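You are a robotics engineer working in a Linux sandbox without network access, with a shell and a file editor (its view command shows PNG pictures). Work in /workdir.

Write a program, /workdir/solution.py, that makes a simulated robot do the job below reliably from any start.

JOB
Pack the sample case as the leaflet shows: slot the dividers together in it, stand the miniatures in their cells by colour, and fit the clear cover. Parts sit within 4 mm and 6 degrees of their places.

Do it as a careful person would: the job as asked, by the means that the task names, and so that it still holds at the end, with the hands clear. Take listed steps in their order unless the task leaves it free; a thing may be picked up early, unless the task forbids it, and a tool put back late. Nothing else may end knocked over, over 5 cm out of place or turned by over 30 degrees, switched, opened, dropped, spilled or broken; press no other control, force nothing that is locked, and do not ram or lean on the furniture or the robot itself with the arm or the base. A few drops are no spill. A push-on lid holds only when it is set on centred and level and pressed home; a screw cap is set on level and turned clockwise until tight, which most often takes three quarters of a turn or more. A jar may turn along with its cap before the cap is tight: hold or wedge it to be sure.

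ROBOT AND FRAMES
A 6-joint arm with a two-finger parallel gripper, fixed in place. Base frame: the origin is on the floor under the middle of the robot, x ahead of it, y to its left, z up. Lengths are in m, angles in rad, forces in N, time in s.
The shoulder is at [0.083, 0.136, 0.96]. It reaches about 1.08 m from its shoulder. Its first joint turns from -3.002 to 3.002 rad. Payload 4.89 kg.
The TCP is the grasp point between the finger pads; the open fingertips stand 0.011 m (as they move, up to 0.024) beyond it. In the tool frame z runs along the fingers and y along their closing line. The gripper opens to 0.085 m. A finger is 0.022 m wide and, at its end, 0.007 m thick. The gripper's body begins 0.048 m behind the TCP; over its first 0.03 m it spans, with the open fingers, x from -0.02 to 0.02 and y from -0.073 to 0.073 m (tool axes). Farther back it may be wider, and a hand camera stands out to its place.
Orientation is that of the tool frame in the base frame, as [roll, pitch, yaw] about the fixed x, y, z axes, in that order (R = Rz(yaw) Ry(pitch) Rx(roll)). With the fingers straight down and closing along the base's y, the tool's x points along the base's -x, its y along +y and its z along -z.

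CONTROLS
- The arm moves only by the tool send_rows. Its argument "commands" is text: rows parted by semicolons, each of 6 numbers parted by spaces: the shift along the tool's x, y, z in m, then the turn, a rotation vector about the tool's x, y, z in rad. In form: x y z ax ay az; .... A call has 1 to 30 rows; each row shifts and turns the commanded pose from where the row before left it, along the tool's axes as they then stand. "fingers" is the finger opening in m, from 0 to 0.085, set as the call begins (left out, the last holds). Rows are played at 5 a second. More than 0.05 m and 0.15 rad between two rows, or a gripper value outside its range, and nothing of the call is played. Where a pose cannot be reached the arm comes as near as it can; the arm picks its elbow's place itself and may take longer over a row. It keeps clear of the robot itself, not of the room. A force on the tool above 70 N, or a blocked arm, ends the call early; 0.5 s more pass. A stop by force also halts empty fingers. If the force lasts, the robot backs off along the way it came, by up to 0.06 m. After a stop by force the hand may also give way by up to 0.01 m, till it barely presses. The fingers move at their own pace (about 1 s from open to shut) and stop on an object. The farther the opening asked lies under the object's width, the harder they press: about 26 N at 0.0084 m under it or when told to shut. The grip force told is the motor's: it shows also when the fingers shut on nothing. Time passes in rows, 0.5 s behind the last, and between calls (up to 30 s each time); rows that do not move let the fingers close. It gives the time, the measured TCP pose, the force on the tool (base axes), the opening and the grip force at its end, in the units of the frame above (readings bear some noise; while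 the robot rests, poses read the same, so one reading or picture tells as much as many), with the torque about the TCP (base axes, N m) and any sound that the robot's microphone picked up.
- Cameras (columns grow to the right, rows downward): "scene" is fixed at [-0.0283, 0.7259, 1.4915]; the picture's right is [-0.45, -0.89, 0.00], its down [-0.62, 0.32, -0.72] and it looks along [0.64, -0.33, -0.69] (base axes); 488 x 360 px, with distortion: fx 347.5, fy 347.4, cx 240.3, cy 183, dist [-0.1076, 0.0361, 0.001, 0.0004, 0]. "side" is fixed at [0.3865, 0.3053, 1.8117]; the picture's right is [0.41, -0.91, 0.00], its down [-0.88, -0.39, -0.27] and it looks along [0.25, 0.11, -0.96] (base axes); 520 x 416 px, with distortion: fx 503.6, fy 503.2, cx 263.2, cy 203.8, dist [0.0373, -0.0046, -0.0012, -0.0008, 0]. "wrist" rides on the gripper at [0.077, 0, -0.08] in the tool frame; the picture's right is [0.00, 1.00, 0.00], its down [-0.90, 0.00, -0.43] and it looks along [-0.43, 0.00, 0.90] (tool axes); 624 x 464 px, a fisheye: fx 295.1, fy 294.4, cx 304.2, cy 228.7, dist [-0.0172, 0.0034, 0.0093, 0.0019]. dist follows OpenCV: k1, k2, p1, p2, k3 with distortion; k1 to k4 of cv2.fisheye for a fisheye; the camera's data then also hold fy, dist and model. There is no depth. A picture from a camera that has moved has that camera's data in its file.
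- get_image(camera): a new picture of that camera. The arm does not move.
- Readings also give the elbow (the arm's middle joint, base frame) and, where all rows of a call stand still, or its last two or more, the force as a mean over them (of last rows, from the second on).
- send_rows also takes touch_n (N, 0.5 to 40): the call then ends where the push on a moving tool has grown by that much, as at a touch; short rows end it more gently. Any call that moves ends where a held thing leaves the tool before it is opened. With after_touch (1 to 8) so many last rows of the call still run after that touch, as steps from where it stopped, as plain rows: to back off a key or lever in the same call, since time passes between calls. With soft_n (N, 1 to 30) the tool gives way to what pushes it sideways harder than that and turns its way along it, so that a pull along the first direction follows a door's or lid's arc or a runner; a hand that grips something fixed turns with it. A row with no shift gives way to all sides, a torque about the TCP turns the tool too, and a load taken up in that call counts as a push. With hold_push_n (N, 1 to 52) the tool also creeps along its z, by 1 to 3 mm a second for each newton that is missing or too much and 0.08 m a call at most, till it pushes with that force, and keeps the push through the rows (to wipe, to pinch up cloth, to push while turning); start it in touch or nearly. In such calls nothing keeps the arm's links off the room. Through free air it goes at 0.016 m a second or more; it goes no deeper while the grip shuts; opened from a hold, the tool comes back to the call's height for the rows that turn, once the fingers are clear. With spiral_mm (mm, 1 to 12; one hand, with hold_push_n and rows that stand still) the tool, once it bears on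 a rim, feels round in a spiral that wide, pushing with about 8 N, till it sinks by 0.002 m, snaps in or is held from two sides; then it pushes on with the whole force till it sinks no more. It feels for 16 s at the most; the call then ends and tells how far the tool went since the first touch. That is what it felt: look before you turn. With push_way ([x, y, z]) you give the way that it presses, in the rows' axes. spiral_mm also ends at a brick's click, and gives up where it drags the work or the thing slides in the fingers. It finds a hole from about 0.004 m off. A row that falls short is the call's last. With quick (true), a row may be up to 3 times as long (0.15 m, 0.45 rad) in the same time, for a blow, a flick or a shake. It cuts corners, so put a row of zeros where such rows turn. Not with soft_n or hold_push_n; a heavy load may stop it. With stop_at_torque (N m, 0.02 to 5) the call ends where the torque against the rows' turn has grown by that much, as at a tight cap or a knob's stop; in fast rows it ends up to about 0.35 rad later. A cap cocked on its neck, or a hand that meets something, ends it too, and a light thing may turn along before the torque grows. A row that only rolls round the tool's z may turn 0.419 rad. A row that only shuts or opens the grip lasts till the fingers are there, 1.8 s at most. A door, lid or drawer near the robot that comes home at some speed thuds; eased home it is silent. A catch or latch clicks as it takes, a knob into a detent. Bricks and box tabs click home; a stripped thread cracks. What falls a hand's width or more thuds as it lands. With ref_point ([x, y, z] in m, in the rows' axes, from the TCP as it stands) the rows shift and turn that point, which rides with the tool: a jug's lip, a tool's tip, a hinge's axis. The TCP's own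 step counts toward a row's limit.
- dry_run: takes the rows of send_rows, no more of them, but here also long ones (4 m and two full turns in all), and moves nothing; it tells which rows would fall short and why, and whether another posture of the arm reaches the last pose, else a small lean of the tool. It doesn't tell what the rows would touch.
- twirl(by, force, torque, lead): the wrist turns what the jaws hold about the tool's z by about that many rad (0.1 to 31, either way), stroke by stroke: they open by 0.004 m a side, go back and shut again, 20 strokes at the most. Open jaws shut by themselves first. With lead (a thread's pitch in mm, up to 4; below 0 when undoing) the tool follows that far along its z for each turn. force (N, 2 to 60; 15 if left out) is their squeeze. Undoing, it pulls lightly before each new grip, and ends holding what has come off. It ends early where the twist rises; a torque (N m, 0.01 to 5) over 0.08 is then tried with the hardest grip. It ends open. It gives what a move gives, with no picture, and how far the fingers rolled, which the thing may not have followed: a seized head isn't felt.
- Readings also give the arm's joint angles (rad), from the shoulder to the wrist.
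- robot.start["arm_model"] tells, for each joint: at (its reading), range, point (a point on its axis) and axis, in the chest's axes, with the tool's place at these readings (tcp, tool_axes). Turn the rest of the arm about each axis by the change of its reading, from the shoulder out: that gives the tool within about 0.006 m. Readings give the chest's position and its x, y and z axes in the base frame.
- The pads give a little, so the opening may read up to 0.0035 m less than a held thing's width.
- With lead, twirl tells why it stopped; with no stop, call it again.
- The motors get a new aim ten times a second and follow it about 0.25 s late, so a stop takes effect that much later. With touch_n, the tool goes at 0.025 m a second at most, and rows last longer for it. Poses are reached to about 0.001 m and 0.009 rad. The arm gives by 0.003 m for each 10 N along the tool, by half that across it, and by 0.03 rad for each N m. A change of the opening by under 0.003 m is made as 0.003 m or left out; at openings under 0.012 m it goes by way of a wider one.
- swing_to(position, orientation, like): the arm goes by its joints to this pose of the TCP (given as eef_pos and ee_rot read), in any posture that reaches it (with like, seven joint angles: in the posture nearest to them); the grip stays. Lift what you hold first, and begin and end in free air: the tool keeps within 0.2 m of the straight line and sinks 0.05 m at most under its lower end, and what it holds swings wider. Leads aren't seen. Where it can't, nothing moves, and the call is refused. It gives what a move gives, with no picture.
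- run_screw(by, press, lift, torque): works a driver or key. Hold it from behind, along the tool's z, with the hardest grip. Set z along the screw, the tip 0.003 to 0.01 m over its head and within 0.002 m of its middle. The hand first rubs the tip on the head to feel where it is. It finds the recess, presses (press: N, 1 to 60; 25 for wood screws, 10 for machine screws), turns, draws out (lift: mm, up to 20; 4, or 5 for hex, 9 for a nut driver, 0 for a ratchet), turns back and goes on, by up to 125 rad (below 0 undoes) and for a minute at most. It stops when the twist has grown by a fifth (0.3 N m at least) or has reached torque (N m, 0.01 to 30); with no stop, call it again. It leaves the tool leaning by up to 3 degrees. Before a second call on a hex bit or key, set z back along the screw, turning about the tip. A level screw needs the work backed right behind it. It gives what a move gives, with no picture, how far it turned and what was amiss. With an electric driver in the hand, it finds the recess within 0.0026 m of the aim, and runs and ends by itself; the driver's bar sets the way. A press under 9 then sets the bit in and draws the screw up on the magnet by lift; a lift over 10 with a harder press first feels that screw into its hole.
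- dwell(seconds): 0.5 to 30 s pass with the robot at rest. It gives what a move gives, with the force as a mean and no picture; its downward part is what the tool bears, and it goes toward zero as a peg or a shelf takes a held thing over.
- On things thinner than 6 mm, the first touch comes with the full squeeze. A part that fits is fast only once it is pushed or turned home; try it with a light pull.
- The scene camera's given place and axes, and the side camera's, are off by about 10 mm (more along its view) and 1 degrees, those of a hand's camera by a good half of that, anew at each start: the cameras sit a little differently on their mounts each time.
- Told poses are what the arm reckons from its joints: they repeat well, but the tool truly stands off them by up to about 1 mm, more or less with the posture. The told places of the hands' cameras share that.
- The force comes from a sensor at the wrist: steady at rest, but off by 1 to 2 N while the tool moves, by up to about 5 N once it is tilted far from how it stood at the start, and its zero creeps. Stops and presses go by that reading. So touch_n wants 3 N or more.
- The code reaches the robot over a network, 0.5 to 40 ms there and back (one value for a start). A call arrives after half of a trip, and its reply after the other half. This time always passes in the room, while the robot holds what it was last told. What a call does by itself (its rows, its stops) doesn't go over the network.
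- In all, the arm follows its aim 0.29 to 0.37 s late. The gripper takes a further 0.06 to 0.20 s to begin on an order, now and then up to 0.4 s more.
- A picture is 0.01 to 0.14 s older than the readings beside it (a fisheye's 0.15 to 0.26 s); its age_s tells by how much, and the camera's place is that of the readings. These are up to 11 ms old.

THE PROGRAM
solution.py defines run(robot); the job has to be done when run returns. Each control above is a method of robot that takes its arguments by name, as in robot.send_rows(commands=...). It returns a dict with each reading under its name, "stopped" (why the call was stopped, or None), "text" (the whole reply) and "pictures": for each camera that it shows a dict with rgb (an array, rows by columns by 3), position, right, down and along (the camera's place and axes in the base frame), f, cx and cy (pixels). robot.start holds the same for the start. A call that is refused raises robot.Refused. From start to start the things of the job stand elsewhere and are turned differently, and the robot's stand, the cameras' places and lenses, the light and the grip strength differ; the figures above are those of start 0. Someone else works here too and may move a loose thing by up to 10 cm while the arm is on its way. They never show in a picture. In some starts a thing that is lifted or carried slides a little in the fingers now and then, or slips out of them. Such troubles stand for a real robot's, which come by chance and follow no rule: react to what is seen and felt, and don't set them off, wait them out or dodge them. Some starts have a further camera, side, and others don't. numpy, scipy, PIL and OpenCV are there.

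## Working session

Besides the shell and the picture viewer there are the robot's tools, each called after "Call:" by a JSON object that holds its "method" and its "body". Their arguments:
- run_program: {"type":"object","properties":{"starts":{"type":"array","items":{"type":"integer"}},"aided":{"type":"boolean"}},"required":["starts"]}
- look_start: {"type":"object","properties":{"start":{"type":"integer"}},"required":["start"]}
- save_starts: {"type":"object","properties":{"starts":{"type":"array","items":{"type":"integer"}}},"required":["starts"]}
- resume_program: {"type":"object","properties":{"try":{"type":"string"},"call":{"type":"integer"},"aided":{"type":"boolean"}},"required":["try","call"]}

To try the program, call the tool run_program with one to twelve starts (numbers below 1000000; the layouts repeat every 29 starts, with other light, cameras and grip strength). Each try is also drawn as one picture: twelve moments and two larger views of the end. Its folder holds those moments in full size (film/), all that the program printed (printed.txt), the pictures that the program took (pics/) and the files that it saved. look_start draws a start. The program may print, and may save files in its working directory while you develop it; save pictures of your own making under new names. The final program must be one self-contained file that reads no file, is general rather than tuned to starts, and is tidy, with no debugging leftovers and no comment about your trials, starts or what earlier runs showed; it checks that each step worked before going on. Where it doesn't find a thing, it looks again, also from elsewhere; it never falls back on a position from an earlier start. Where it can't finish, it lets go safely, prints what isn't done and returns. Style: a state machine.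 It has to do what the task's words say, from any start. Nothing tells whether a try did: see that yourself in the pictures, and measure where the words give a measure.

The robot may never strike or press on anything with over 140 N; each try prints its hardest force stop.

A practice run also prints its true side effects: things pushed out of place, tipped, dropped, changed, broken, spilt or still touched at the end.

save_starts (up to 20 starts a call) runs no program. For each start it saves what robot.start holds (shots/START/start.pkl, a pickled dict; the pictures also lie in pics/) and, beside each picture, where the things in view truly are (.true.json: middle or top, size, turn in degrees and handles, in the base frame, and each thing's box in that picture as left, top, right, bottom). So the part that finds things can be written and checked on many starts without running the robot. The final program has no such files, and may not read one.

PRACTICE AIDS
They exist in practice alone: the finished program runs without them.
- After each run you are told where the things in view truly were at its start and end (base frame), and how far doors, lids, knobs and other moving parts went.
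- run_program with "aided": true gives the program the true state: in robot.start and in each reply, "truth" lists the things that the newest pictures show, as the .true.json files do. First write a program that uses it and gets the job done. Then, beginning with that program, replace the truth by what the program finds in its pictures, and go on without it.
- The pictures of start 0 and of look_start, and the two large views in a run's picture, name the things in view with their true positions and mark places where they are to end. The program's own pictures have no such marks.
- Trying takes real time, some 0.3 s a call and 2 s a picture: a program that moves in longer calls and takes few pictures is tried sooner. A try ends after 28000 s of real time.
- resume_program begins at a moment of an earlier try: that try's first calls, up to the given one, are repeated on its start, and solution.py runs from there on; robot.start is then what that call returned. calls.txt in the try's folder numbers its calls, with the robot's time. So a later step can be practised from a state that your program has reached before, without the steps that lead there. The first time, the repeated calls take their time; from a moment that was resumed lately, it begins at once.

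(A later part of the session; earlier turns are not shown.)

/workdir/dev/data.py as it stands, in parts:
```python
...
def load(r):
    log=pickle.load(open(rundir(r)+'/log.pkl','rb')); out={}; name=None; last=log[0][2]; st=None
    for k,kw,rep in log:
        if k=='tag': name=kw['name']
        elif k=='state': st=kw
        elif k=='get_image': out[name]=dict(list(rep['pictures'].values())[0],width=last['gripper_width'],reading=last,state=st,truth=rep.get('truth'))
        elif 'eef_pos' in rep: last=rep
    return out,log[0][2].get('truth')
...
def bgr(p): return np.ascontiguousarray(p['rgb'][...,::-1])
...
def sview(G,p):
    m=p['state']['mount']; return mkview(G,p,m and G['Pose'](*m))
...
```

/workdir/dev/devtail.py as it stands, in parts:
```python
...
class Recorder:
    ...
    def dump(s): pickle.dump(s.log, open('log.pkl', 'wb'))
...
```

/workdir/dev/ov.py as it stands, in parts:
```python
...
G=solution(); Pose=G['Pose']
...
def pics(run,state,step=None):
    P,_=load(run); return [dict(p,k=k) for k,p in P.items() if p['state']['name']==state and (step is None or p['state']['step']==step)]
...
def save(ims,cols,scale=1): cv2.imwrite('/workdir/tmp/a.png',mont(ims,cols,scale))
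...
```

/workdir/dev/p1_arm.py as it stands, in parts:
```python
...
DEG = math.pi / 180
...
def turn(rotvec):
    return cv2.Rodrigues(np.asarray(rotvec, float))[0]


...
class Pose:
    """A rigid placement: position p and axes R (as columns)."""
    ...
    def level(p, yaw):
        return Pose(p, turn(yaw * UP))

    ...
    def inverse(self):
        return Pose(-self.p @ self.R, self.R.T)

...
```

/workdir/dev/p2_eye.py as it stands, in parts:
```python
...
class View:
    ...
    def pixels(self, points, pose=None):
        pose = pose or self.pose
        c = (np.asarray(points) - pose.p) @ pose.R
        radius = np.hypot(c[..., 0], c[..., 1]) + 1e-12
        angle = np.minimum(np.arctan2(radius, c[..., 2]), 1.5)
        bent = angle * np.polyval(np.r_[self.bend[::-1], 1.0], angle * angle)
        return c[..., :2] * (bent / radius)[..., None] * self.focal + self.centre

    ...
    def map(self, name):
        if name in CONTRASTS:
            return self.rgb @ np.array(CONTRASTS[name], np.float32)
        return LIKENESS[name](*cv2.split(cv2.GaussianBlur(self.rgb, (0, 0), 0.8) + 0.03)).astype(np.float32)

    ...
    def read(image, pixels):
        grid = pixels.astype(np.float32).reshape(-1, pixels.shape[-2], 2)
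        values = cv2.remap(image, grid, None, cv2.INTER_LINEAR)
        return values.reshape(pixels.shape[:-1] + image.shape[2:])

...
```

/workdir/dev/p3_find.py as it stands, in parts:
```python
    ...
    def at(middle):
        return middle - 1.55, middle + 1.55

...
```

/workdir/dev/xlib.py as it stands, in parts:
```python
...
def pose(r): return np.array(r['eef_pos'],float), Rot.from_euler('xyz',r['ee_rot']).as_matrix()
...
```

```bash
cd /workdir/dev; sed -n 331,640p p5_job.py
```

```text
        self.notice_miniatures(self.overview, self.middle, WORK_RADIUS)
        if self.step is None:
            self.first_places = [part.pose.p for part in self.things()]
        if self.to_do()[0] in DIVIDERS:
            return self.read_rack if self.rack else self.seek_rack
        self.notice_fallen(self.overview, self.middle, WORK_RADIUS)
        return self.inspect

    def seek_rack(self):
        """Looks closely at what may be the rack."""
        for guess in guess_racks(self.overview, self.middle, WORK_RADIUS, self.case.pose):
            self.rack = find_rack([self.look_from(guess.p, 0.03, 0.25, bearing(guess.p - SHOULDER), -8)], guess)
            if self.rack:
                return self.read_rack
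        return self.survey

    def read_rack(self):
        """Looks along the rack's slots for the dividers that stand in them."""
        slots = [self.rack.pose @ slot for slot in SLOTS]
        slot = slots[(2, 1, 3, 0, 4)[self.attempt("read the rack", 8) % 5]]
        grasp, _ = best_grasp(Part("short", slot), [self.case.pose.raised(FLOOR)], Roofs([], self.table))
        self.travel(grasp.hand.raised(0.1), fingers=0.085)
        views = [self.look()]
        found = [find_divider(views, slot) for slot in slots]
        if all(found):
            self.rack.pose = self.rack.pose.nudged(np.median([a.to(b.pose) for a, b in zip(slots, found)], axis=0))
        self.renew(DIVIDERS, found)
        for kind in DIVIDERS:
            if self.step is not None and sum(part.kind == kind for part in self.loose) < self.to_do().count(kind):
                spots = self.lost_at + [self.rack.pose.p, self.case.pose.p]
                spot = spots[self.attempt("find a missing divider", 8) % len(spots)]
                self.loose.append(Part(kind, Pose(spot).at_height(self.table), True))
        return self.choose

    def inspect(self):
        """Looks into the case from above and notes which cells are rightly filled."""
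        views = self.look_around(self.case.pose.p, self.attempt("inspect the case", 10))
        if not self.notice_case(views):
            return self.survey
        for part in find_miniatures(views, self.case.pose.raised(FLOOR).p, 0.1):
            for step, (kind, spot) in enumerate(STEPS):
                gap = part.apart(self.case.pose(spot.p))
                if kind == part.kind and gap < 3.2 * MM:
                    self.done.add(step)
                elif kind in COLOURS and gap < 0.02:
                    self.done.discard(step)
        self.notice_miniatures(views, self.case.pose.p, 0.14)
        self.notice_fallen(views, self.case.pose.p, 0.14)
        return self.choose

    # ------------------------------------------------------------ states: fetching a part

    def choose(self):
        """Takes up the leaflet's next step with the nearest part that suits it, but first sees to what has fallen."""
        self.step = min(set(range(len(STEPS))) - self.done, default=None)
        if self.step is None:
            return None
        fallen = [part for part in self.loose if part.astray]
        suitable = fallen or [part for part in self.loose if part.kind == STEPS[self.step][0]]
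        if not suitable:
            return self.survey
        self.part = min(suitable, key=lambda part: part.apart(self.place.p))
        if not fallen:
            return self.approach
        return self.size_up_divider if self.part.kind in DIVIDERS else self.size_up_miniature

    def approach(self):
        """Hovers over the part and looks whether it and its neighbours are still where they were seen."""
        number, misses = self.attempt("reach the " + NAMES[self.part.kind], 14), self.tries[self.step, "grip"]
        kind, expected = self.part.kind, self.part.pose
        grasp, _ = best_grasp(self.part, [self.place], self.roofs(), misses)
        self.travel(grasp.hand.raised(HOVER + 0.012 * (number % 3)), fingers=grasp.opening)
        views = [self.look()]
        if kind not in COLOURS:
            self.loose.remove(self.part)
            self.renew([], [find_cover(views, expected.p, 0.12) if kind == "cover" else find_divider(views, expected)])
        self.notice_miniatures(views, expected.p, 0.14)
        there = [part for part in self.loose if part.kind == kind and part.apart(expected.p) < 0.01]
        if not there:
            return self.choose
        self.part = there[0]
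        self.grasp, _ = best_grasp(self.part, [self.place], self.roofs(), misses)
        return self.take

    def size_up_miniature(self):
        """Looks at a fallen miniature from three sides."""
        middle = self.part.middle
        views = self.look_around(middle, self.attempt("pick up what has fallen", 16))
        if self.in_case(middle, 0.05):
            self.notice_case(views)
        self.notice_miniatures(views, middle, 0.15)
        self.notice_fallen(views, middle, 0.15)
        fallen = [part for part in self.loose if part.astray and part.apart(middle) < 0.14]
        self.part = min(fallen, key=lambda part: part.apart(middle), default=None)
        return self.plan_rescue if self.part else self.choose

    def size_up_divider(self):
        """Looks from six sides for a divider that is not in the rack; it may even have fallen into its place."""
        kind, middle = self.part.kind, Pose(self.part.middle).at_height(self.table).p
        number = self.attempt("pick up what has fallen", 16)
        views = self.look_around(middle, number) + self.look_around(middle, number, slanting=True)
        self.loose.remove(self.part)
        if kind == STEPS[self.step][0] and self.in_case(middle, 0.05) and self.notice_case(views[:3]):
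            if find_divider(views[:3], self.place):
                return self.press_divider
        self.part, score = find_fallen_divider(views, kind, middle, 0.15, self.roofs())
        if score < 0.4:
            return self.survey
        self.loose.append(self.part)
        self.lost_at = [self.part.middle]
        return self.plan_rescue if span(self.part.middle - middle) < 0.07 else self.size_up_divider

    def plan_rescue(self):
        """Plans to pick up the fallen part, or else a neighbour that is in the way."""
        fallen, family = self.part, DIVIDERS if self.part.kind in DIVIDERS else COLOURS
        near = [part for part in self.loose if part.kind in family and part.apart(fallen.middle) < 0.14]
        plans = []
        for self.part in sorted(near, key=lambda part: (not part.astray, span(part.middle - fallen.middle))):
            plans.append((*best_grasp(self.part, self.resting_places(), self.roofs(), self.tries[self.step, "grip"]),
                          self.part))
            if plans[-1][1] < 2 * MM:
                break
        self.grasp, lack, self.part = min(plans, key=lambda plan: plan[1])
        if lack > 0.015:
            raise GiveUp("a fallen part is out of reach")
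        self.part.astray = True
        return self.take

    def take(self):
        """Comes down around the part, shuts the fingers and lifts it clear."""
        hand, opening = self.grasp.hand, self.grasp.opening + self.grasp.extra
        self.travel(backed_off(hand, 0.04), rest=0, fingers=opening)
        down = not self.arm.feel(hand) or self.arm.pose.p[2] < hand.p[2] + 3 * MM
        if down:
            self.arm.fingers(0.0)
        if not (down and self.holding()):
            if self.arm.width < 1.5 * MM:
                self.empty_grips.append(self.part.pose.p)
            self.arm.fingers(opening)
            self.arm.move(backed_off(hand, HOVER), step=0.028)
            misses = self.attempt("grip", 10)
            self.part.astray |= self.part.kind in DIVIDERS and misses % 3 == 1
            return self.choose
        self.loose.remove(self.part)
        slip = (self.arm.pose.inverse() @ hand @ self.grasp.hold).p - self.grasp.hold.p
        self.hold, self.squared = self.grasp.hold.shifted(slip * [1, 0, 1]), False
        self.arm.move(self.arm.aim.raised(0.02), step=0.01)
        return self.set_aside if self.part.astray else self.carry

    def carry(self):
        """Brings the part over its place and looks at the case and at how the part sits in the fingers."""
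        self.attempt("bring the " + NAMES[self.part.kind] + " to the case", 30)
        kind, expected = self.part.kind, self.place
        self.seat, lack = best_seat(kind, expected, self.hold, self.grasp.opening, self.roofs())
        if lack > 0.02:
            return self.set_aside
        height = LIP + (0.018 if self.squared else 0.045) if kind in DIVIDERS else CARRY_HEIGHT
        over = self.seat.at_height(self.table + height) @ self.hold.inverse()
        if kind in DIVIDERS:
            over = over.shifted(6 * MM * heading(bearing(-over.R[:, 0])))
        arrived = self.holding() and self.travel(over)
        if not self.holding():
            return self.recover
        if not arrived:
            return self.carry
        view, carried = self.look(), Part(kind, self.arm.pose @ self.hold)
        if not self.notice_case([view], carried.hiders()):
            return self.seek_case
        if kind in DIVIDERS and self.squared:
            between_pads = self.grasp.hold.shifted((self.hold.p - self.grasp.hold.p) * [1, 0, 1])
            self.hold = self.arm.pose.inverse() @ find_held_divider(view, Part(kind, self.arm.pose @ between_pads))
        if kind == "cover":
            found = fit([view], carried.pose, LOOKS[kind], (0.005, 0.002, 0.005, 0.02, 0.05, 0.02), (12, 8, 4, 2, 2))
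            self.hold = self.arm.pose.inverse() @ found.pose
        if span(self.place.p - expected.p) > 0.01 or carried.apart(self.arm.pose(self.hold.p)) > 4 * MM:
            return self.carry
        self.seat = self.place @ expected.inverse() @ self.seat
        if kind in DIVIDERS and not self.squared:
            return self.square_up
        if self.attempt("put the " + NAMES[kind] + " in", 15) % 5 == 4:
            return self.set_aside
        return self.slot_in if kind in DIVIDERS else self.fit_cover if kind == "cover" else self.stand_in

    def seek_case(self):
        """Looks for the case from higher up, with the part still in the fingers."""
        self.arm.move(self.arm.aim.raised(0.1).shifted(0.04 * heading(bearing(-self.arm.aim.R[:, 0]))), rest=2)
        found = self.notice_case([self.look()], Part(self.part.kind, self.arm.pose @ self.hold).hiders())
        return self.carry if found and self.attempt("find the case", 12) % 3 < 2 else self.set_aside

    def set_aside(self):
        """Sets the part down on a free place, to be gripped afresh."""
        places = self.resting_places()
        first = self.tries[self.step, "find a free place"] % len(places)
        seat = self.holding() and self.put_down(places[first:] + places[:first])
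        if not self.holding():
            return self.recover
        if not seat:
            self.attempt("find a free place", 8)
            return self.set_aside
        self.let_go()
        self.loose.append(Part(self.part.kind, seat, seat.R[2, 2] < 0.9))
        if not self.part.astray:
            return self.survey
        return self.inspect if self.part.kind in COLOURS and self.in_case(self.part.middle, 0.03) else self.choose

    def recover(self):
        """After the part has left the fingers, everything is looked for anew."""
        self.hold, self.lost_at = None, [self.arm.pose.p]
        return self.survey

    # ------------------------------------------------------------ states: putting it in

    def square_up(self):
        """Sets the divider's lower edge on the case's rim, which levels it and tells how low it hangs."""
        own = self.case.pose.inverse() @ self.seat
        wall = np.array([0, 66.6] if self.part.kind == "long" else [88.7, 0]) * MM
        hand = min((self.case.pose @ Pose([*(side * wall), LIP], own.R) @ self.hold.inverse() for side in (-1, 1)),
                   key=lambda pose: posture(pose)[0])
        self.gauge(hand, 0.025 if self.squared else 0.045, 20.0)
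        self.squared = True
        return self.carry

    def slot_in(self):
        """Dips one end of the divider into the case, feels for the wall with it, levels it and lets it down."""
        half, grip = DIVIDERS[self.part.kind] / 2, self.hold.inverse()
        end = 1 if (self.attempt("slot the divider in", 15) + self.step) % 2 else -1

        def tipped(out, lead, trail):
            corner = Pose([end * (half + out * MM), 0, LIP - FLOOR + lead * MM],
                          turn([0, end * (trail - lead) * MM / (2 * half), 0]))
            return self.seat @ corner @ Pose([-end * half, 0, 0]) @ grip

        def push():
            return (self.arm.force - free) @ self.seat.R * [-end, 1, 1]

        def sinks(*where):
            for _ in range(3):
                stuck = self.arm.feel(tipped(*where), 7.0, 2.5 * MM, rest=3)
                if stuck or push()[2] < 1.6 or abs(push()[1]) < 0.6:
                    return not stuck and push()[2] < 1.6
                self.seat = self.seat @ Pose([0, math.copysign(MM, push()[1]), 0])
            return False

        self.arm.move(tipped(-4.5, 8, 22), rest=3)
        free = self.arm.force
        if not sinks(-4.5, -4, 10):
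            return self.square_up
        enough = 1.0 + max(0.0, push()[0])
        wall = next((out for out in range(-2, 6)
                     if self.arm.feel(tipped(out, -4, 10), step=2.5 * MM, rest=3) or push()[0] > enough), None)
        if wall is None or self.arm.feel(tipped(wall + 0.5, -4, -3), 7.0, 1.5 * MM) or not sinks(wall, -5, -5):
            return self.square_up
        shifts = ((-1, 0), (0, 0), (-2, 0), (1, 0), (-1, 1), (-1, -1))
        seat = self.settle(self.seat, [(end * (wall + along), aside) for along, aside in shifts], 0.012)
        if not seat:
            return self.square_up
        self.case.pose = self.case.pose.shifted(seat.p - self.place.p)
        self.let_go()
        return self.press_divider

    def press_divider(self):
        """Presses across the divider's top edge, which also tells whether it is right down."""
        top = self.place([CELL / 2 if self.part.kind == "long" else 0, 0, DIVIDER_HEIGHT])
        return self.judge(self.press(top, self.place.yaw + math.pi / 2, 8.0))

    def judge(self, high):
        """The state that follows when a part was found to stand this much too high in its place."""
        if abs(high) < 2.5 * MM:
            self.done.add(self.step)
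        elif high < 0:
            return self.survey
        else:
            self.loose.append(Part(self.part.kind, self.place.raised(high)))
        return self.choose

    def stand_in(self):
        """Lets the miniature down into its cell."""
        if not self.settle(self.seat, [(0, 0)], 0.02):
            return self.carry
        self.let_go()
        return self.check_miniature

    def check_miniature(self):
        """Looks whether the miniature stands in the middle of its cell."""
        views = [self.look()]
        self.notice_case(views, [self.place(SHOULDERS), self.place(CAP)])
        there = find_miniatures(views, self.place.p, 0.025)
        if there and there[0].kind == self.part.kind and there[0].apart(self.place.p) < 2.8 * MM:
            self.done.add(self.step)
            return self.choose
        return self.inspect

    def fit_cover(self):
        """Lets the cover down over the case's lip."""
        if not self.settle(self.seat, [(0, 0), (2, 2), (-2, -2), (2, -2), (-2, 2)], 0.006):
            return self.carry
        self.let_go()
        return self.press_cover

    def press_cover(self):
        """Presses the cover home by its knob, which also tells whether it is right down."""
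        return self.judge(self.press(self.place(KNOB_TOP * UP), self.place.yaw, 20.0))


def run(robot):
    Packer(robot).work()
```

```bash
cd /workdir/dev; cat data.py ov.py ed.py; cat t45.py; ls /workdir/runs | tail -30; ls /workdir/runs/022_start10; df -h /workdir | tail -1
```

```text
import pickle,glob,numpy as np,cv2
from mont import mont
def rundir(r): return r if '/' in r else sorted(glob.glob('/workdir/runs/'+r))[-1]
def load(r):
    log=pickle.load(open(rundir(r)+'/log.pkl','rb')); out={}; name=None; last=log[0][2]; st=None
    for k,kw,rep in log:
        if k=='tag': name=kw['name']
        elif k=='state': st=kw
        elif k=='get_image': out[name]=dict(list(rep['pictures'].values())[0],width=last['gripper_width'],reading=last,state=st,truth=rep.get('truth'))
        elif 'eef_pos' in rep: last=rep
    return out,log[0][2].get('truth')
SET=[2,6,10,15,18,19,24,7]
def bgr(p): return np.ascontiguousarray(p['rgb'][...,::-1])
def mkview(G,p,mount=None):
    r=p['reading']; return G['View'](p,G['Pose'](r['eef_pos'],G['Rotation'].from_euler('xyz',r['ee_rot']).as_matrix()),p['width'],mount)
np.set_printoptions(suppress=True,linewidth=200,precision=2)
def mount_of(G,s):
    m=pickle.load(open('/workdir/dev/mounts.pkl','rb'))[s]; return G['Pose'](m[0],m[1]),m[2]
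def ortho(v,o,a,b,w,h,res,name=None,gain=150,grid=0.01):
    W,H=int(w/res),int(h/res); x,y=np.meshgrid((np.arange(W)-W/2+.5)*res,(np.arange(H)-H/2+.5)*res)
    px=v.pixels(np.array(o)+x[...,None]*a+y[...,None]*b)
    im=v.read(v.rgb,px) if name is None else np.dstack([v.read(v.map(name),px)]*3)
    im=np.clip(im*gain,0,255).astype(np.uint8)[...,::-1].copy()
    for k in range(-30,31):
        u=int(round(W/2+k*grid/res-.5)); t=int(round(H/2+k*grid/res-.5))
        for yy in (0,H//2,H-8): cv2.line(im,(u,yy),(u,yy+(6 if k else 14)),(0,255,255),1)
        for xx in (0,W//2,W-8): cv2.line(im,(xx,t),(xx+(6 if k else 14),t),(0,255,255),1)
    return im

def solution():
    G={}; exec(''.join(open('/workdir/dev/'+f).read() for f in ('p1_arm.py','p2_eye.py','p3_find.py','p3b_fallen.py','p4_plan.py','p5_job.py')),G); return G
def sview(G,p):
    m=p['state']['mount']; return mkview(G,p,m and G['Pose'](*m))
def show(run,keys,cols=2,scale=1.0,crop=None):
    P,_=load(run); ims=[bgr(P[str(k)]) for k in keys]
    if crop: ims=[np.ascontiguousarray(i[crop[1]:crop[3],crop[0]:crop[2]]) for i in ims]
    cv2.imwrite('/workdir/tmp/a.png',mont(ims,cols,scale,list(keys)))
from data import *
G=solution(); Pose=G['Pose']
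def overlay(p,parts,scale=1.5,crop=None,v=None):
    v=v or sview(G,p); im=cv2.resize(bgr(p),None,fx=scale,fy=scale,interpolation=cv2.INTER_CUBIC)
    for pose,pieces in parts:
        _,px,n=G['outline'](v,pose,pieces,spacing=5)
        for q in px: cv2.circle(im,(int((q[0]+.5)*scale),int((q[1]+.5)*scale)),1,(0,255,0),-1)
    if crop: im=np.ascontiguousarray(im[int(crop[1]*scale):int(crop[3]*scale),int(crop[0]*scale):int(crop[2]*scale)])
    return im
def pics(run,state,step=None):
    P,_=load(run); return [dict(p,k=k) for k,p in P.items() if p['state']['name']==state and (step is None or p['state']['step']==step)]
def truecase(p):
    o=[o for o in p['truth'] if o['name']=='sample case'][0]; return Pose.level([*o['centre'][:2],0.74],o['yaw']*np.pi/180)
def save(ims,cols,scale=1): cv2.imwrite('/workdir/tmp/a.png',mont(ims,cols,scale))
def edges(p,v,pose,look,scale=2,reach=4,crop=None,gain=1.6):
    im=cv2.resize(np.clip((bgr(p)/255.)**0.7*255*1.0,0,255).astype(np.uint8),None,fx=scale,fy=scale,interpolation=cv2.INTER_CUBIC)
    _,px,n=G['outline'](v,pose,look.pieces,spacing=4)
    off,found=G['find_edges'](v,look.contrast,px,n,reach,look.least)
    for q,m,o,f in zip(px,n,off,found):
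        c=(0,0,255) if not f else (0,255,0) if abs(o)<1 else (0,255,255); a=q+(o*m if f else 0)
        cv2.circle(im,(int((a[0]+.5)*scale),int((a[1]+.5)*scale)),1,c,-1)
    if crop is None:
        lo=np.maximum(px.min(0)-15,0).astype(int); hi=(px.max(0)+15).astype(int); crop=(*lo,*hi)
    return np.ascontiguousarray(im[int(crop[1]*scale):int(crop[3]*scale),int(crop[0]*scale):int(crop[2]*scale)])
def sub(f,*pairs):
    s=open('/workdir/dev/'+f).read()
    for a,b in zip(pairs[::2],pairs[1::2]):
        assert s.count(a)==1,(s.count(a),a[:80]); s=s.replace(a,b)
    open('/workdir/dev/'+f,'w').write(s)
def between(f,a,b,new):
    s=open('/workdir/dev/'+f).read(); i=s.index(a); j=s.index(b,i+1) if b else len(s)
    open('/workdir/dev/'+f,'w').write(s[:i]+new+s[j:])
# plan offline on the gathered drops
from ov import *
import sys,time
Part=G['Part']
for s in sys.argv[1:]:
    ps=pics(s if '_' in s else '019_start'+s,'gather'); st=ps[0]['state']; o=st['lost']; kind=o['name'].split()[0]
    P=lambda p:Pose(*p)
    K=G['Packer'].__new__(G['Packer']); K.case=Part('case',P(st['case'])); K.rack=Part('rack',P(st['rack'])); K.done=st['done']; K.loose=[Part(k,P(p),a) for k,p,a in st['loose'] if np.linalg.norm(Part(k,P(p)).middle-o['centre'])>0.003 ]; K.middle=np.array([0,0,st['table']]); K.part=None
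    if kind in G['DIVIDERS']:
        T=[t for t in ps[0]['truth'] if 'divider' in t['name'] and not t.get('tilt')]
        K.loose=[p for p in K.loose if p.kind not in G['DIVIDERS'] or any(np.linalg.norm(p.middle-t['centre'])<0.01 for t in T)]
    views=[sview(G,p) for p in ps]
    K.part,sc=G['find_fallen_divider'](views,kind,np.array([*o['centre'][:2],st['table']]),0.1,K.roofs()); t=time.time()
    g,l=G['best_grasp'](K.part,K.resting_places(),K.roofs())
    print(s,kind,'tilt',o['tilt'],'%.2f'%sc,'lack %.1f'%(l*1e3),'thick %.0f'%(g.thickness*1e3),'tilt %.0f'%np.degrees(np.arccos(-g.hand.R[2,2])),'slant %.2f'%g.hand.R[2,1],'extra %.0f'%(g.extra*1e3),'at',np.round(g.hold.inverse()([0,0,G['fingertip'](g.thickness)])*1e3),'%.1fs'%(time.time()-t))
    for ledge in K.ledges():
        K.part=Part(kind,ledge.raised(-0.004),True); g,l=G['best_grasp'](K.part,K.resting_places(),K.roofs())
        print('      ledge lack %.1f'%(l*1e3),'thick %.0f'%(g.thickness*1e3),'tilt %.0f'%np.degrees(np.arccos(-g.hand.R[2,2])),'extra %.0f'%(g.extra*1e3),'at',np.round(g.hold.inverse()([0,0,G['fingertip'](g.thickness)])*1e3),np.round(G['posture'](g.hand),2))
020_start54
020_start55
020_start56
020_start57
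020_start58
020_start59
020_start60
020_start61
020_start79
021_start0
021_start1
021_start2
021_start3
021_start4
021_start5
021_start6
021_start7
021_start8
021_start9
022_start10
022_start11
022_start12
022_start13
022_start14
022_start15
022_start16
022_start17
022_start18
022_start19
022_start20
calls.txt
film
film.png
log.pkl
notes.txt
pics
printed.txt
solution.py
/dev/vda        252G   11G   71G  13% /
```

```bash
cd /workdir/dev; for s in 10 13 15 16; do echo == $s; head -3 /workdir/runs/022_start$s/printed.txt | cut -c1-200; grep -E "INJECT|fallen" /workdir/runs/022_start$s/notes.txt | head -8; done
```

```text
== 10
drops {0: 0.5}
Cannot finish: too many tries to read the rack
Not in place: long divider, long divider, short divider, short divider, short divider, red miniature, red miniature, red miniature, blue miniature, blue miniature, blue miniature, green miniature, gre
  INJECT drop at row 5 of 14
    fallen short 0.36 [771. 290. 811.] tilt 27 err [ 3.1 11.2 43. ] true tilt 0
    fallen short 0.34 [868. 340. 772.] tilt 8 err [55.4 22.   3.5] true tilt 0
    fallen short 0.26 [560. 454. 769.] tilt 174 err [-208.2  175.     1.1] true tilt 0
    fallen short 0.30 [755. 275. 803.] tilt 53 err [-13.   -4.   34.8] true tilt 0
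    fallen short 0.32 [867. 335. 778.] tilt 13 err [54.  17.3  9.8] true tilt 0
    fallen short 0.16 [490. 439. 788.] tilt 96 err [-278.   160.4   20.2] true tilt 0
    fallen short 0.35 [768. 290. 812.] tilt 4 err [ 0.5 10.8 43.7] true tilt 0
== 13
drops {1: 0.63}
Cannot finish: too many tries to read the rack
Not in place: long divider, short divider, short divider, short divider, red miniature, red miniature, red miniature, blue miniature, blue miniature, blue miniature, green miniature, green miniature, 
  INJECT drop at row 6 of 17
    fallen short 0.28 [862. 241. 778.] tilt 11 err [-13.9   0.9   9.7] true tilt 4
    fallen short 0.30 [907. 321. 766.] tilt 94 err [-12.1  38.2  -1.7] true tilt 0
    fallen short 0.26 [663. 386. 811.] tilt 14 err [-212.9  146.    43.1] true tilt 4
    fallen short 0.30 [886. 281. 805.] tilt 30 err [-12.2  19.   37. ] true tilt 0
    fallen short 0.34 [973. 246. 750.] tilt 106 err [ 53.6 -37.1 -17.9] true tilt 0
    fallen short 0.27 [679. 348. 775.] tilt 14 err [-197.   107.8    7.3] true tilt 4
    fallen short 0.30 [909. 301. 799.] tilt 100 err [-10.   17.9  31.2] true tilt 0
== 15
drops {1: 0.45}
Cannot finish: too many tries to find a missing divider
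Not in place: long divider, short divider, short divider, short divider, red miniature, red miniature, red miniature, blue miniature, blue miniature, blue miniature, green miniature, green miniature, 
  INJECT drop at row 4 of 13
    fallen short 0.33 [664. 473. 782.] tilt 13 err [-176.7  127.1   13.5] true tilt 0
    fallen short 0.25 [630. 498. 776.] tilt 136 err [-211.5  152.2    8.4] true tilt 0
    fallen short 0.30 [662. 467. 806.] tilt 40 err [-179.4  121.4   37.7] true tilt 0
    fallen short 0.30 [594. 440. 806.] tilt 8 err [-247.    93.7   37.6] true tilt 0
    fallen short 0.38 [831. 342. 784.] tilt 4 err [-9.7 -4.4 16.4] true tilt 0
    fallen short 0.34 [927. 396. 769.] tilt 82 err [43.6  7.7  0.5] true tilt 4
== 16
drops {0: 0.6}
Cannot finish: too many tries to read the rack
Not in place: long divider, long divider, short divider, short divider, short divider, red miniature, red miniature, red miniature, blue miniature, blue miniature, blue miniature, green miniature, gre
  INJECT drop at row 6 of 16
    fallen long 0.20 [770. 363. 762.] tilt 3 err [ 2.5  1.4 -0.4] true tilt 0
    fallen long 0.38 [933. 428. 773.] tilt 16 err [1.8 1.4 5.1] true tilt 0
    fallen long 0.08 [680. 549. 804.] tilt 126 err [-87.6 187.2  41.9] true tilt 0
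    fallen long 0.22 [769. 362. 765.] tilt 1 err [ 1.4 -0.4  3.1] true tilt 0
    fallen long 0.39 [933. 428. 774.] tilt 16 err [1.7 1.1 5.7] true tilt 0
    fallen long 0.05 [681. 547. 802.] tilt 120 err [-86.6 185.1  39.6] true tilt 0
    fallen long 0.19 [737. 390. 763.] tilt 4 err [-31.4  28.    0.7] true tilt 0
```

```bash
cd /workdir/dev; cat > t46.py <<'E'
from ov import *
import sys
ims=[]
for s in sys.argv[1:]:
    ps=pics(s,'read_rack'); p=ps[1]; q=pics(s,'size_up_divider')
    print(s,[(o['name'],np.round(np.array(o['centre'])*1e3).tolist(),o.get('tilt',0),o['yaw']) for o in p['truth'] if 'divider' in o['name']])
    print('   loose',[(k,np.round(P[0]*1e3).tolist(),a) for k,P,a in q[0]['state']['loose'] if k in ('long','short')])
    ims+= [bgr(p),bgr(q[4])]
save(ims,2,0.9)
E
python3 t46.py 022_start10 022_start13 022_start15 022_start16
```

```text
022_start10 [('long divider', [751.0, 303.0, 784.0], 0, -45.0), ('long divider', [856.0, 361.0, 768.0], 0, -45.0), ('short divider', [768.0, 279.0, 768.0], 0, -45.0), ('short divider', [792.0, 297.0, 768.0], 0, -45.0), ('short divider', [813.0, 318.0, 768.0], 0, -45.0)]
   loose [('long', [857.0, 359.0, 746.0], False), ('short', [813.0, 318.0, 746.0], False), ('short', [792.0, 297.0, 746.0], False), ('long', [756.0, 290.0, 746.0], False), ('short', [664.0, 336.0, 740.0], True)]
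022_start13 [('long divider', [690.0, 381.0, 770.0], 0, 9.0), ('long divider', [842.0, 284.0, 788.0], 39, -38.0), ('short divider', [876.0, 240.0, 768.0], 4, -45.0), ('short divider', [898.0, 262.0, 768.0], 0, -45.0), ('short divider', [919.0, 283.0, 768.0], 0, -45.0)]
   loose [('short', [919.0, 283.0, 747.0], False), ('long', [917.0, 244.0, 747.0], False), ('long', [893.0, 221.0, 747.0], False), ('short', [788.0, 338.0, 741.0], True)]
022_start15 [('long divider', [634.0, 470.0, 770.0], 0, -44.0), ('long divider', [876.0, 403.0, 783.0], 24, -45.0), ('short divider', [841.0, 346.0, 768.0], 0, -45.0), ('short divider', [863.0, 368.0, 768.0], 0, -45.0), ('short divider', [883.0, 388.0, 768.0], 4, -45.0)]
   loose [('long', [869.0, 396.0, 746.0], False), ('short', [863.0, 368.0, 746.0], False), ('short', [841.0, 347.0, 746.0], False), ('short', [773.0, 441.0, 740.0], True)]
022_start16 [('long divider', [768.0, 362.0, 762.0], 0, -41.0), ('long divider', [931.0, 427.0, 768.0], 0, -45.0), ('short divider', [841.0, 346.0, 768.0], 0, -45.0), ('short divider', [863.0, 368.0, 768.0], 0, -45.0), ('short divider', [884.0, 389.0, 768.0], 0, -45.0)]
   loose [('long', [931.0, 427.0, 746.0], False), ('short', [884.0, 389.0, 746.0], False), ('short', [863.0, 367.0, 746.0], False), ('short', [841.0, 346.0, 746.0], False), ('long', [690.0, 412.0, 740.0], True)]
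```

View /workdir/tmp/a.png

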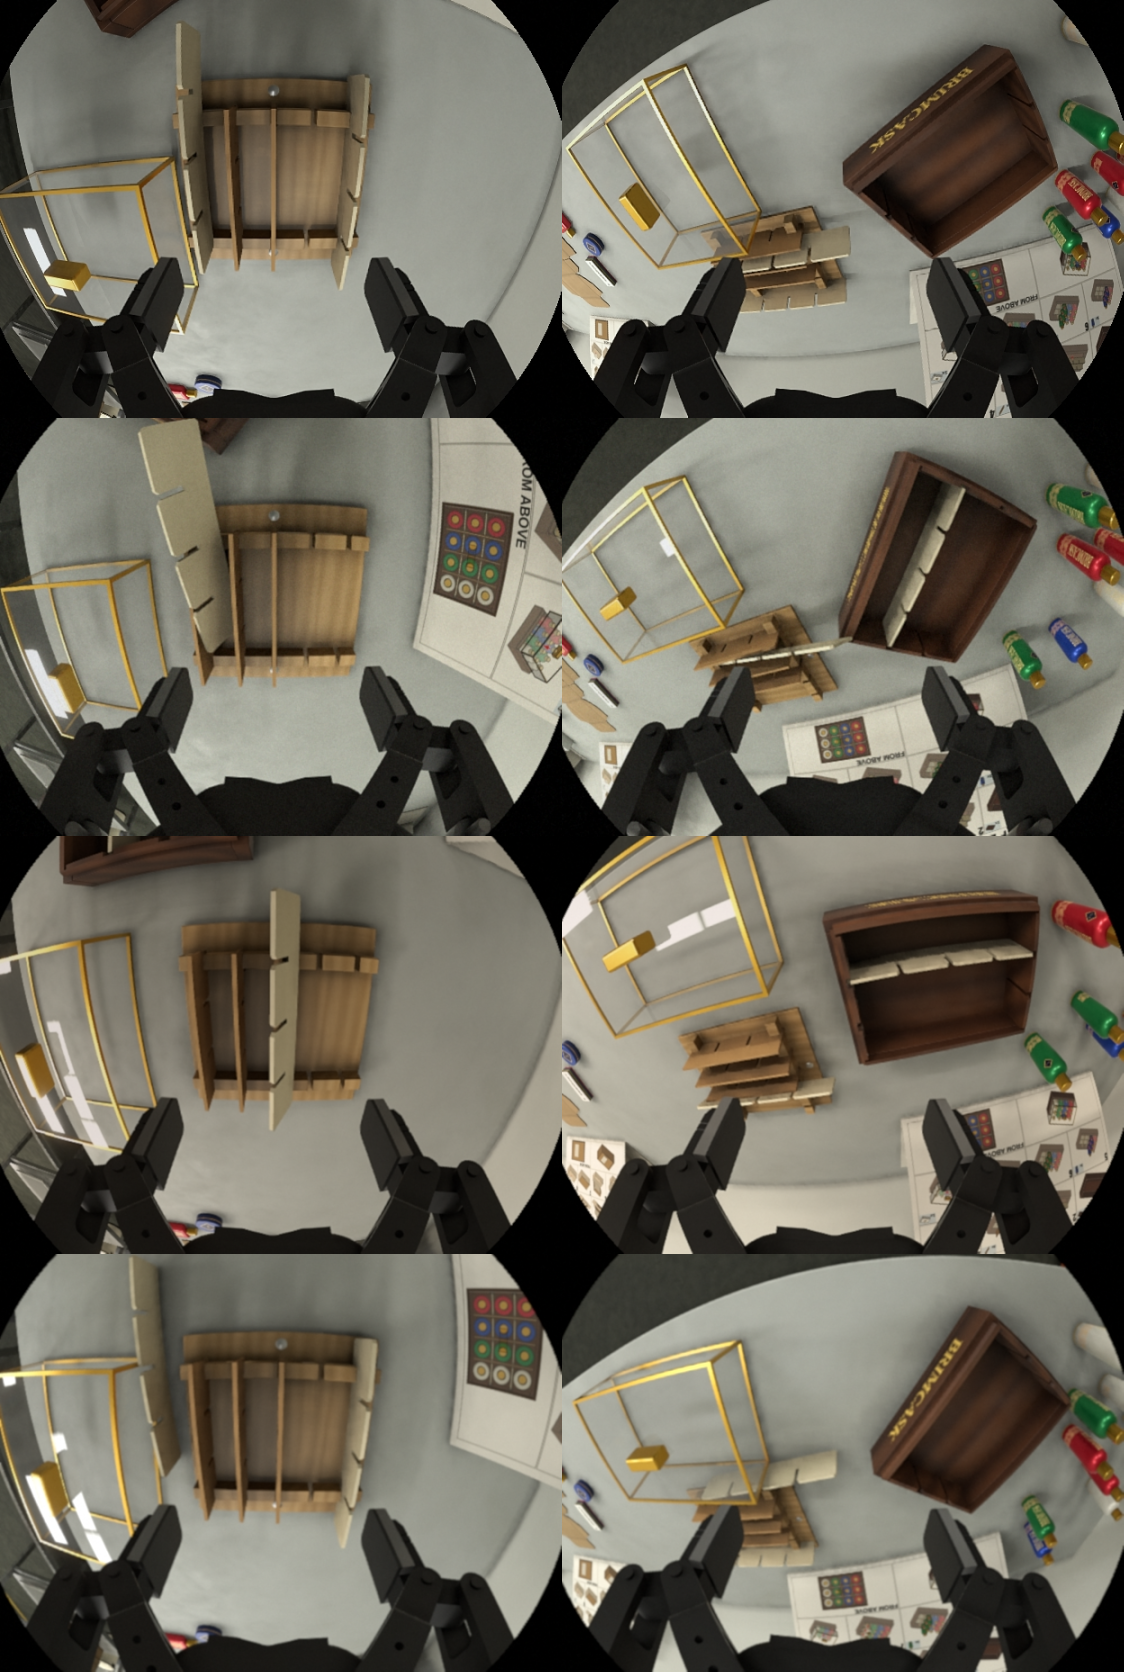

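```bash
cd /workdir/dev; cat > t47.py <<'E'
# collect sets of six views around a fallen divider
from ov import *
import glob,os
out=[]
for d in sorted(glob.glob('/workdir/runs/02[12]_start*')):
    P,_=load(d); L=list(P.values()); groups={}
    for p in L:
        if p['state']['name']=='size_up_divider': groups.setdefault(id(p['state']),[]).append(p)
    seen=[]
    for g in groups.values():
        if len(g)<6: continue
        st=g[0]['state']; T={}
        for p in g:
            for o in p['truth']:
                if 'divider' in o['name']: T[tuple(np.round(o['centre'],3))]=o
        rack=Pose(*st['rack']); case=Pose(*st['case'])
        def home(o):
            c=rack.inverse()(o['centre'])*1e3
            return (abs(c[2]-28)<2.5 and abs((c[1]+15)%30-15)<4 and abs(c[1])<70 and abs(c[0])<20 and o.get('tilt',0)<8) or (np.linalg.norm(case.inverse()(o['centre'])[:2])<.05 and abs(o['centre'][2]-.770)<.002 and o.get('tilt',0)<3)
        lost=[o for o in T.values() if not home(o)]; homes=[o for o in T.values() if home(o)]
        for o in lost:
            aim=st['part'][0]; d0=np.linalg.norm((aim-o['centre'])[:2])
            key=(tuple(np.round(o['centre'],2)),d0<0.06)
            if d0<0.15 and key not in seen:
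                seen.append(key); out.append(dict(run=os.path.basename(d),views=[{k:v for k,v in p.items() if k!='truth'} for p in g],lost=o,homes=homes,aim=aim))
                for v in out[-1]['views']: v['reading']={k:v['reading'][k] for k in ('eef_pos','ee_rot')}
                print(len(out)-1,os.path.basename(d),o['name'],np.round(np.array(o['centre'])*1e3),o.get('tilt',0),o['yaw'],'d %.0f'%(d0*1e3),len(homes))
print(o)
pickle.dump(out,open('/workdir/tmp/fallen.pkl','wb'))
E
python3 t47.py; ls -la /workdir/tmp/fallen.pkl
```

```text
0 021_start0 short divider [904. 268. 763.] 90 -45.0 d 20 4
1 021_start0 short divider [743.  73. 813.] 90 -40.0 d 21 4
2 021_start3 short divider [905. 278. 784.] 0 -45.0 d 48 4
3 021_start4 short divider [821. 256. 763.] 90 -45.0 d 88 4
4 021_start4 short divider [821. 256. 763.] 90 -45.0 d 23 4
5 021_start4 short divider [652. 194. 813.] 90 53.0 d 23 4
6 021_start5 short divider [771. 351. 784.] 0 -46.0 d 92 4
7 021_start5 short divider [771. 351. 784.] 0 -46.0 d 1 4
8 021_start6 short divider [816. 274. 758.] 89 -37.0 d 54 4
9 021_start6 short divider [634.  97. 813.] 90 129.0 d 22 4
10 021_start7 long divider [895. 400. 776.] 46 -45.0 d 27 4
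11 022_start10 long divider [751. 303. 784.] 0 -45.0 d 93 4
12 022_start11 long divider [890. 298. 780.] 41 -45.0 d 74 4
13 022_start11 long divider [890. 298. 780.] 41 -45.0 d 13 4
14 022_start11 long divider [774. 336. 745.] 87 17.0 d 141 4
15 022_start11 long divider [774. 336. 745.] 87 17.0 d 21 4
16 022_start11 long divider [776. 132. 741.] 90 -124.0 d 21 4
17 022_start12 long divider [600. 328. 789.] 19 -42.0 d 128 4
18 022_start12 long divider [600. 328. 789.] 19 -42.0 d 7 4
19 022_start13 long divider [842. 284. 788.] 39 -38.0 d 77 4
20 022_start14 short divider [723. 289. 756.] 92 -38.0 d 56 4
21 022_start14 short divider [636. 122. 813.] 90 67.0 d 23 4
22 022_start15 long divider [876. 403. 783.] 24 -45.0 d 110 4
23 022_start15 long divider [876. 403. 783.] 24 -45.0 d 16 4
24 022_start16 long divider [768. 362. 762.] 0 -41.0 d 92 4
25 022_start17 long divider [803. 491. 759.] 81 0.0 d 37 4
26 022_start17 long divider [665. 233. 813.] 90 -48.0 d 24 4
27 022_start18 long divider [840. 389. 784.] 0 -46.0 d 54 4
28 022_start18 long divider [831. 380. 781.] 34 -45.0 d 47 4
29 022_start19 long divider [609. 381. 795.] 90 -11.0 d 72 4
30 022_start19 long divider [609. 381. 795.] 90 -11.0 d 23 4
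31 022_start20 short divider [696. 464. 795.] 90 10.0 d 30 4
32 022_start20 short divider [731. 138. 813.] 90 146.0 d 22 4
33 022_start20 short divider [745. 158. 813.] 90 142.0 d 3 4
{'name': 'short divider', 'centre': [0.745, 0.158, 0.813], 'size': [0.127, 0.003, 0.044], 'yaw': 142.0, 'tilt': 90, 'foot_top_z': [0.812, 0.815]}
-rw-r--r-- 1 agent agent 177423251 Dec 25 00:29 /workdir/tmp/fallen.pkl
```

```bash
cd /workdir/dev; cat > t48.py <<'E'
from ov import *
import sys,time
Part=G['Part']; DEG=np.pi/180; turn=G['turn']
D=pickle.load(open('/workdir/tmp/fallen.pkl','rb'))
def setup(e):
    st=e['views'][0]['state']; views=[sview(G,p) for p in e['views']]
    others=[Part(o['name'].split()[0],Pose.level(np.array(o['centre'])-[0,0,.022],o['yaw']*DEG)) for o in e['homes']]
    things=[Part('case',Pose(*st['case'])),Part('rack',Pose(*st['rack']))]+[Part(k,Pose(*p)) for k,p,a in st['loose'] if k not in G['DIVIDERS']]+others
    return views,things,G['Roofs'](things,st['table']),e['lost']['name'].split()[0],np.array([*e['aim'][:2],st['table']])
def truepose(e,views,roofs,kind):
    o=e['lost']; best=None
    for yaw in (0,180,90,-90):
      for s in (1,-1):
        R=turn([0,0,(o['yaw']+yaw)*DEG])@turn([s*o.get('tilt',0)*DEG,0,0]); p=Part(kind,Pose(np.array(o['centre'])-R[:,2]*.022,R),True)
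        for sh,sw in ((.0005,.1),):
            q,sc=G['home_in'](views,p,roofs,sh,sw)
            if best is None or sc>best[1]: best=q,sc
    return best
def parts(views,part):
    rows=[]
    for view in views:
        R=part.pose.R.copy(); f=R[:,1]@G['unit'](view.pose.p-part.middle); R[:,1]*=np.sign(f)
        r=[abs(f)]
        for name,w,pts in G['MARKS'][part.kind]:
            v,c=view.at(name,(part.pose.p+pts@R.T)[None]); r.append((v*c).sum()/(c.sum()+1e-6))
        rows.append(r+[c.mean()])
    return np.array(rows)
if __name__=='__main__':
  for i in map(int,sys.argv[1:]) if len(sys.argv)>1 else range(len(D)):
    e=D[i]; views,things,roofs,kind,aim=setup(e); t=time.time()
    p,sc=G['find_fallen_divider'](views,kind,aim,0.15,roofs); t=time.time()-t
    q,sq=truepose(e,views,roofs,kind); M=parts(views,q); w=G['ramp'](M[:,0],.1,.5)*M[:,-1]
    print(i,kind,'tilt',e['lost'].get('tilt',0),'found %.2f err %.0f'%(sc,np.linalg.norm(p.middle-e['lost']['centre'])*1e3),'true %.2f'%sq,'ang %.0f'%np.degrees(np.arccos(min(1,abs(p.pose.R[:,1]@q.pose.R[:,1])))),'w %.1f'%w.sum(),(M[:,1:5]*w[:,None]).sum(0)/w.sum(),'%.1fs'%t,flush=True)
E
python3 t48.py
```

```text
0 short tilt 90 found 0.79 err 1 true 0.79 ang 2 w 6.0 [1.   0.12 0.79 0.83] 4.0s
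1 short tilt 90 found 0.72 err 2 true 0.72 ang 3 w 6.0 [1.   0.12 0.88 0.49] 3.6s
2 short tilt 0 found 0.54 err 1 true 0.54 ang 0 w 3.1 [1.   0.2  0.81 0.18] 3.6s
3 short tilt 90 found 0.85 err 1 true 0.85 ang 0 w 6.0 [1.   0.11 0.86 0.96] 4.0s
4 short tilt 90 found 0.86 err 1 true 0.86 ang 0 w 6.0 [1.   0.11 0.87 0.96] 3.8s
5 short tilt 90 found 0.76 err 2 true 0.75 ang 1 w 6.0 [1.   0.06 0.89 0.5 ] 3.9s
6 short tilt 0 found 0.49 err 2 true 0.49 ang 0 w 3.2 [1.   0.27 0.75 0.21] 3.2s
7 short tilt 0 found 0.45 err 1 true 0.45 ang 0 w 2.2 [1.   0.29 0.73 0.16] 3.6s
8 short tilt 89 found 0.83 err 1 true 0.83 ang 1 w 6.0 [1.   0.17 0.89 0.97] 4.0s
9 short tilt 90 found 0.77 err 2 true 0.77 ang 3 w 6.0 [1.   0.07 0.91 0.55] 4.0s
10 long tilt 46 found 0.72 err 1 true 0.73 ang 0 w 3.4 [0.85 0.22 0.91 0.94] 5.2s
11 long tilt 0 found 0.32 err 3 true 0.28 ang 6 w 2.8 [0.38 0.54 0.81 0.77] 5.1s
12 long tilt 41 found 0.58 err 2 true 0.58 ang 0 w 5.8 [0.72 0.42 0.97 0.91] 5.4s
13 long tilt 41 found 0.59 err 2 true 0.58 ang 0 w 6.0 [0.8  0.41 0.93 0.83] 5.7s
14 long tilt 87 found 0.77 err 2 true 0.77 ang 2 w 5.6 [0.82 0.13 0.95 0.88] 5.3s
15 long tilt 87 found 0.84 err 1 true 0.84 ang 0 w 6.0 [0.85 0.09 0.97 0.97] 6.1s
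16 long tilt 90 found 0.52 err 2 true 0.52 ang 1 w 6.0 [0.84 0.07 0.93 0.9 ] 5.2s
17 long tilt 19 found 0.56 err 1 true 0.56 ang 0 w 2.4 [0.82 0.33 0.86 0.71] 5.4s
18 long tilt 19 found 0.44 err 44 true 0.51 ang 0 w 2.2 [0.85 0.31 0.83 0.5 ] 6.0s
19 long tilt 39 found 0.52 err 1 true 0.52 ang 0 w 2.0 [0.9  0.39 0.94 0.58] 5.8s
20 short tilt 92 found 0.78 err 2 true 0.78 ang 2 w 6.0 [0.99 0.2  0.87 0.9 ] 4.3s
21 short tilt 90 found 0.71 err 0 true 0.71 ang 0 w 6.0 [1.   0.06 0.86 0.36] 4.1s
22 long tilt 24 found 0.17 err 5 true 0.15 ang 0 w 1.1 [0.62 0.69 0.86 0.29] 5.3s
23 long tilt 24 found 0.63 err 3 true 0.62 ang 0 w 1.9 [0.91 0.26 0.9  0.7 ] 5.2s
24 long tilt 0 found 0.20 err 3 true 0.22 ang 2 w 2.4 [0.55 0.45 0.65 0.31] 5.1s
25 long tilt 81 found 0.72 err 2 true 0.73 ang 1 w 6.0 [0.75 0.14 0.89 0.89] 4.9s
26 long tilt 90 found 0.77 err 0 true 0.77 ang 0 w 6.0 [0.77 0.05 0.94 0.77] 5.0s
27 long tilt 0 found 0.29 err 6 true 0.23 ang 9 w 3.1 [0.67 0.6  0.89 0.27] 5.5s
28 long tilt 34 found 0.62 err 0 true 0.62 ang 0 w 2.1 [0.93 0.24 0.74 0.76] 5.3s
29 long tilt 90 found 0.66 err 1 true 0.65 ang 1 w 5.6 [0.37 0.04 0.96 0.9 ] 5.4s
30 long tilt 90 found 0.66 err 1 true 0.66 ang 2 w 6.0 [0.37 0.05 0.96 0.93] 4.9s
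31 short tilt 90 found 0.89 err 1 true 0.89 ang 0 w 6.0 [1.   0.08 0.96 0.95] 3.7s
32 short tilt 90 found 0.77 err 2 true 0.77 ang 3 w 6.0 [1.   0.08 0.92 0.56] 3.8s
33 short tilt 90 found 0.77 err 2 true 0.77 ang 2 w 6.0 [1.   0.08 0.9  0.59] 4.0s
```

```bash
cd /workdir/dev; cat > t49.py <<'E'
from t48 import *
import matplotlib
E
python3 -c "import matplotlib" 2>&1; cat > t49.py <<'E'
from t48 import *
img=np.full((700,1400,3),255,np.uint8)
def plot(c,col):
    r,g,b=c.T
    for x,y,z in zip(g/r,b/g,g):
        cv2.circle(img,(int((x-.6)*1400),int(700-(y-.4)*1000)),1,col,-1); cv2.circle(img,(700+int(z*400),int(700-(y-.4)*1000)),1,col,-1)
T={}
for i,e in enumerate(D):
    views,things,roofs,kind,aim=setup(e); q,sq=truepose(e,views,roofs,kind); T[i]=(q.pose.p,q.pose.R)
    for v in views:
        f=abs(q.pose.R[:,1]@G['unit'](v.pose.p-q.middle))
        if f<.35: continue
        px=v.pixels(q.pose(G['MARKS'][kind][0][2])[None]); c=v.read(cv2.GaussianBlur(v.rgb,(0,0),.8)+.03,px)[0][v.read(v.clear,px)[0]>.99]
        plot(c,(0,0,255) if kind=='short' else (0,160,0))
        px=v.pixels(aim+np.random.uniform(-.2,.2,(1,30,3))*[1,1,0]); c=v.read(cv2.GaussianBlur(v.rgb,(0,0),.8)+.03,px)[0][v.read(v.clear,px)[0]>.99]
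        plot(c,(255,100,0))
for k in range(6,12): cv2.putText(img,'%.1f'%(k/10),(int((k/10-.6)*1400),695),0,.4,(0,0,0))
for k in range(4,11): cv2.putText(img,'%.1f'%(k/10),(0,int(700-(k/10-.4)*1000)),0,.4,(0,0,0))
for k in range(1,9): cv2.putText(img,'%.1f'%(k/5),(700+int(k/5*400),680),0,.4,(0,0,0))
cv2.imwrite('/workdir/tmp/a.png',img); pickle.dump(T,open('/workdir/tmp/fallen_true.pkl','wb'))
E
python3 t49.py
```

```text
Traceback (most recent call last):
  File "<string>", line 1, in <module>
    import matplotlib
ModuleNotFoundError: No module named 'matplotlib'
```

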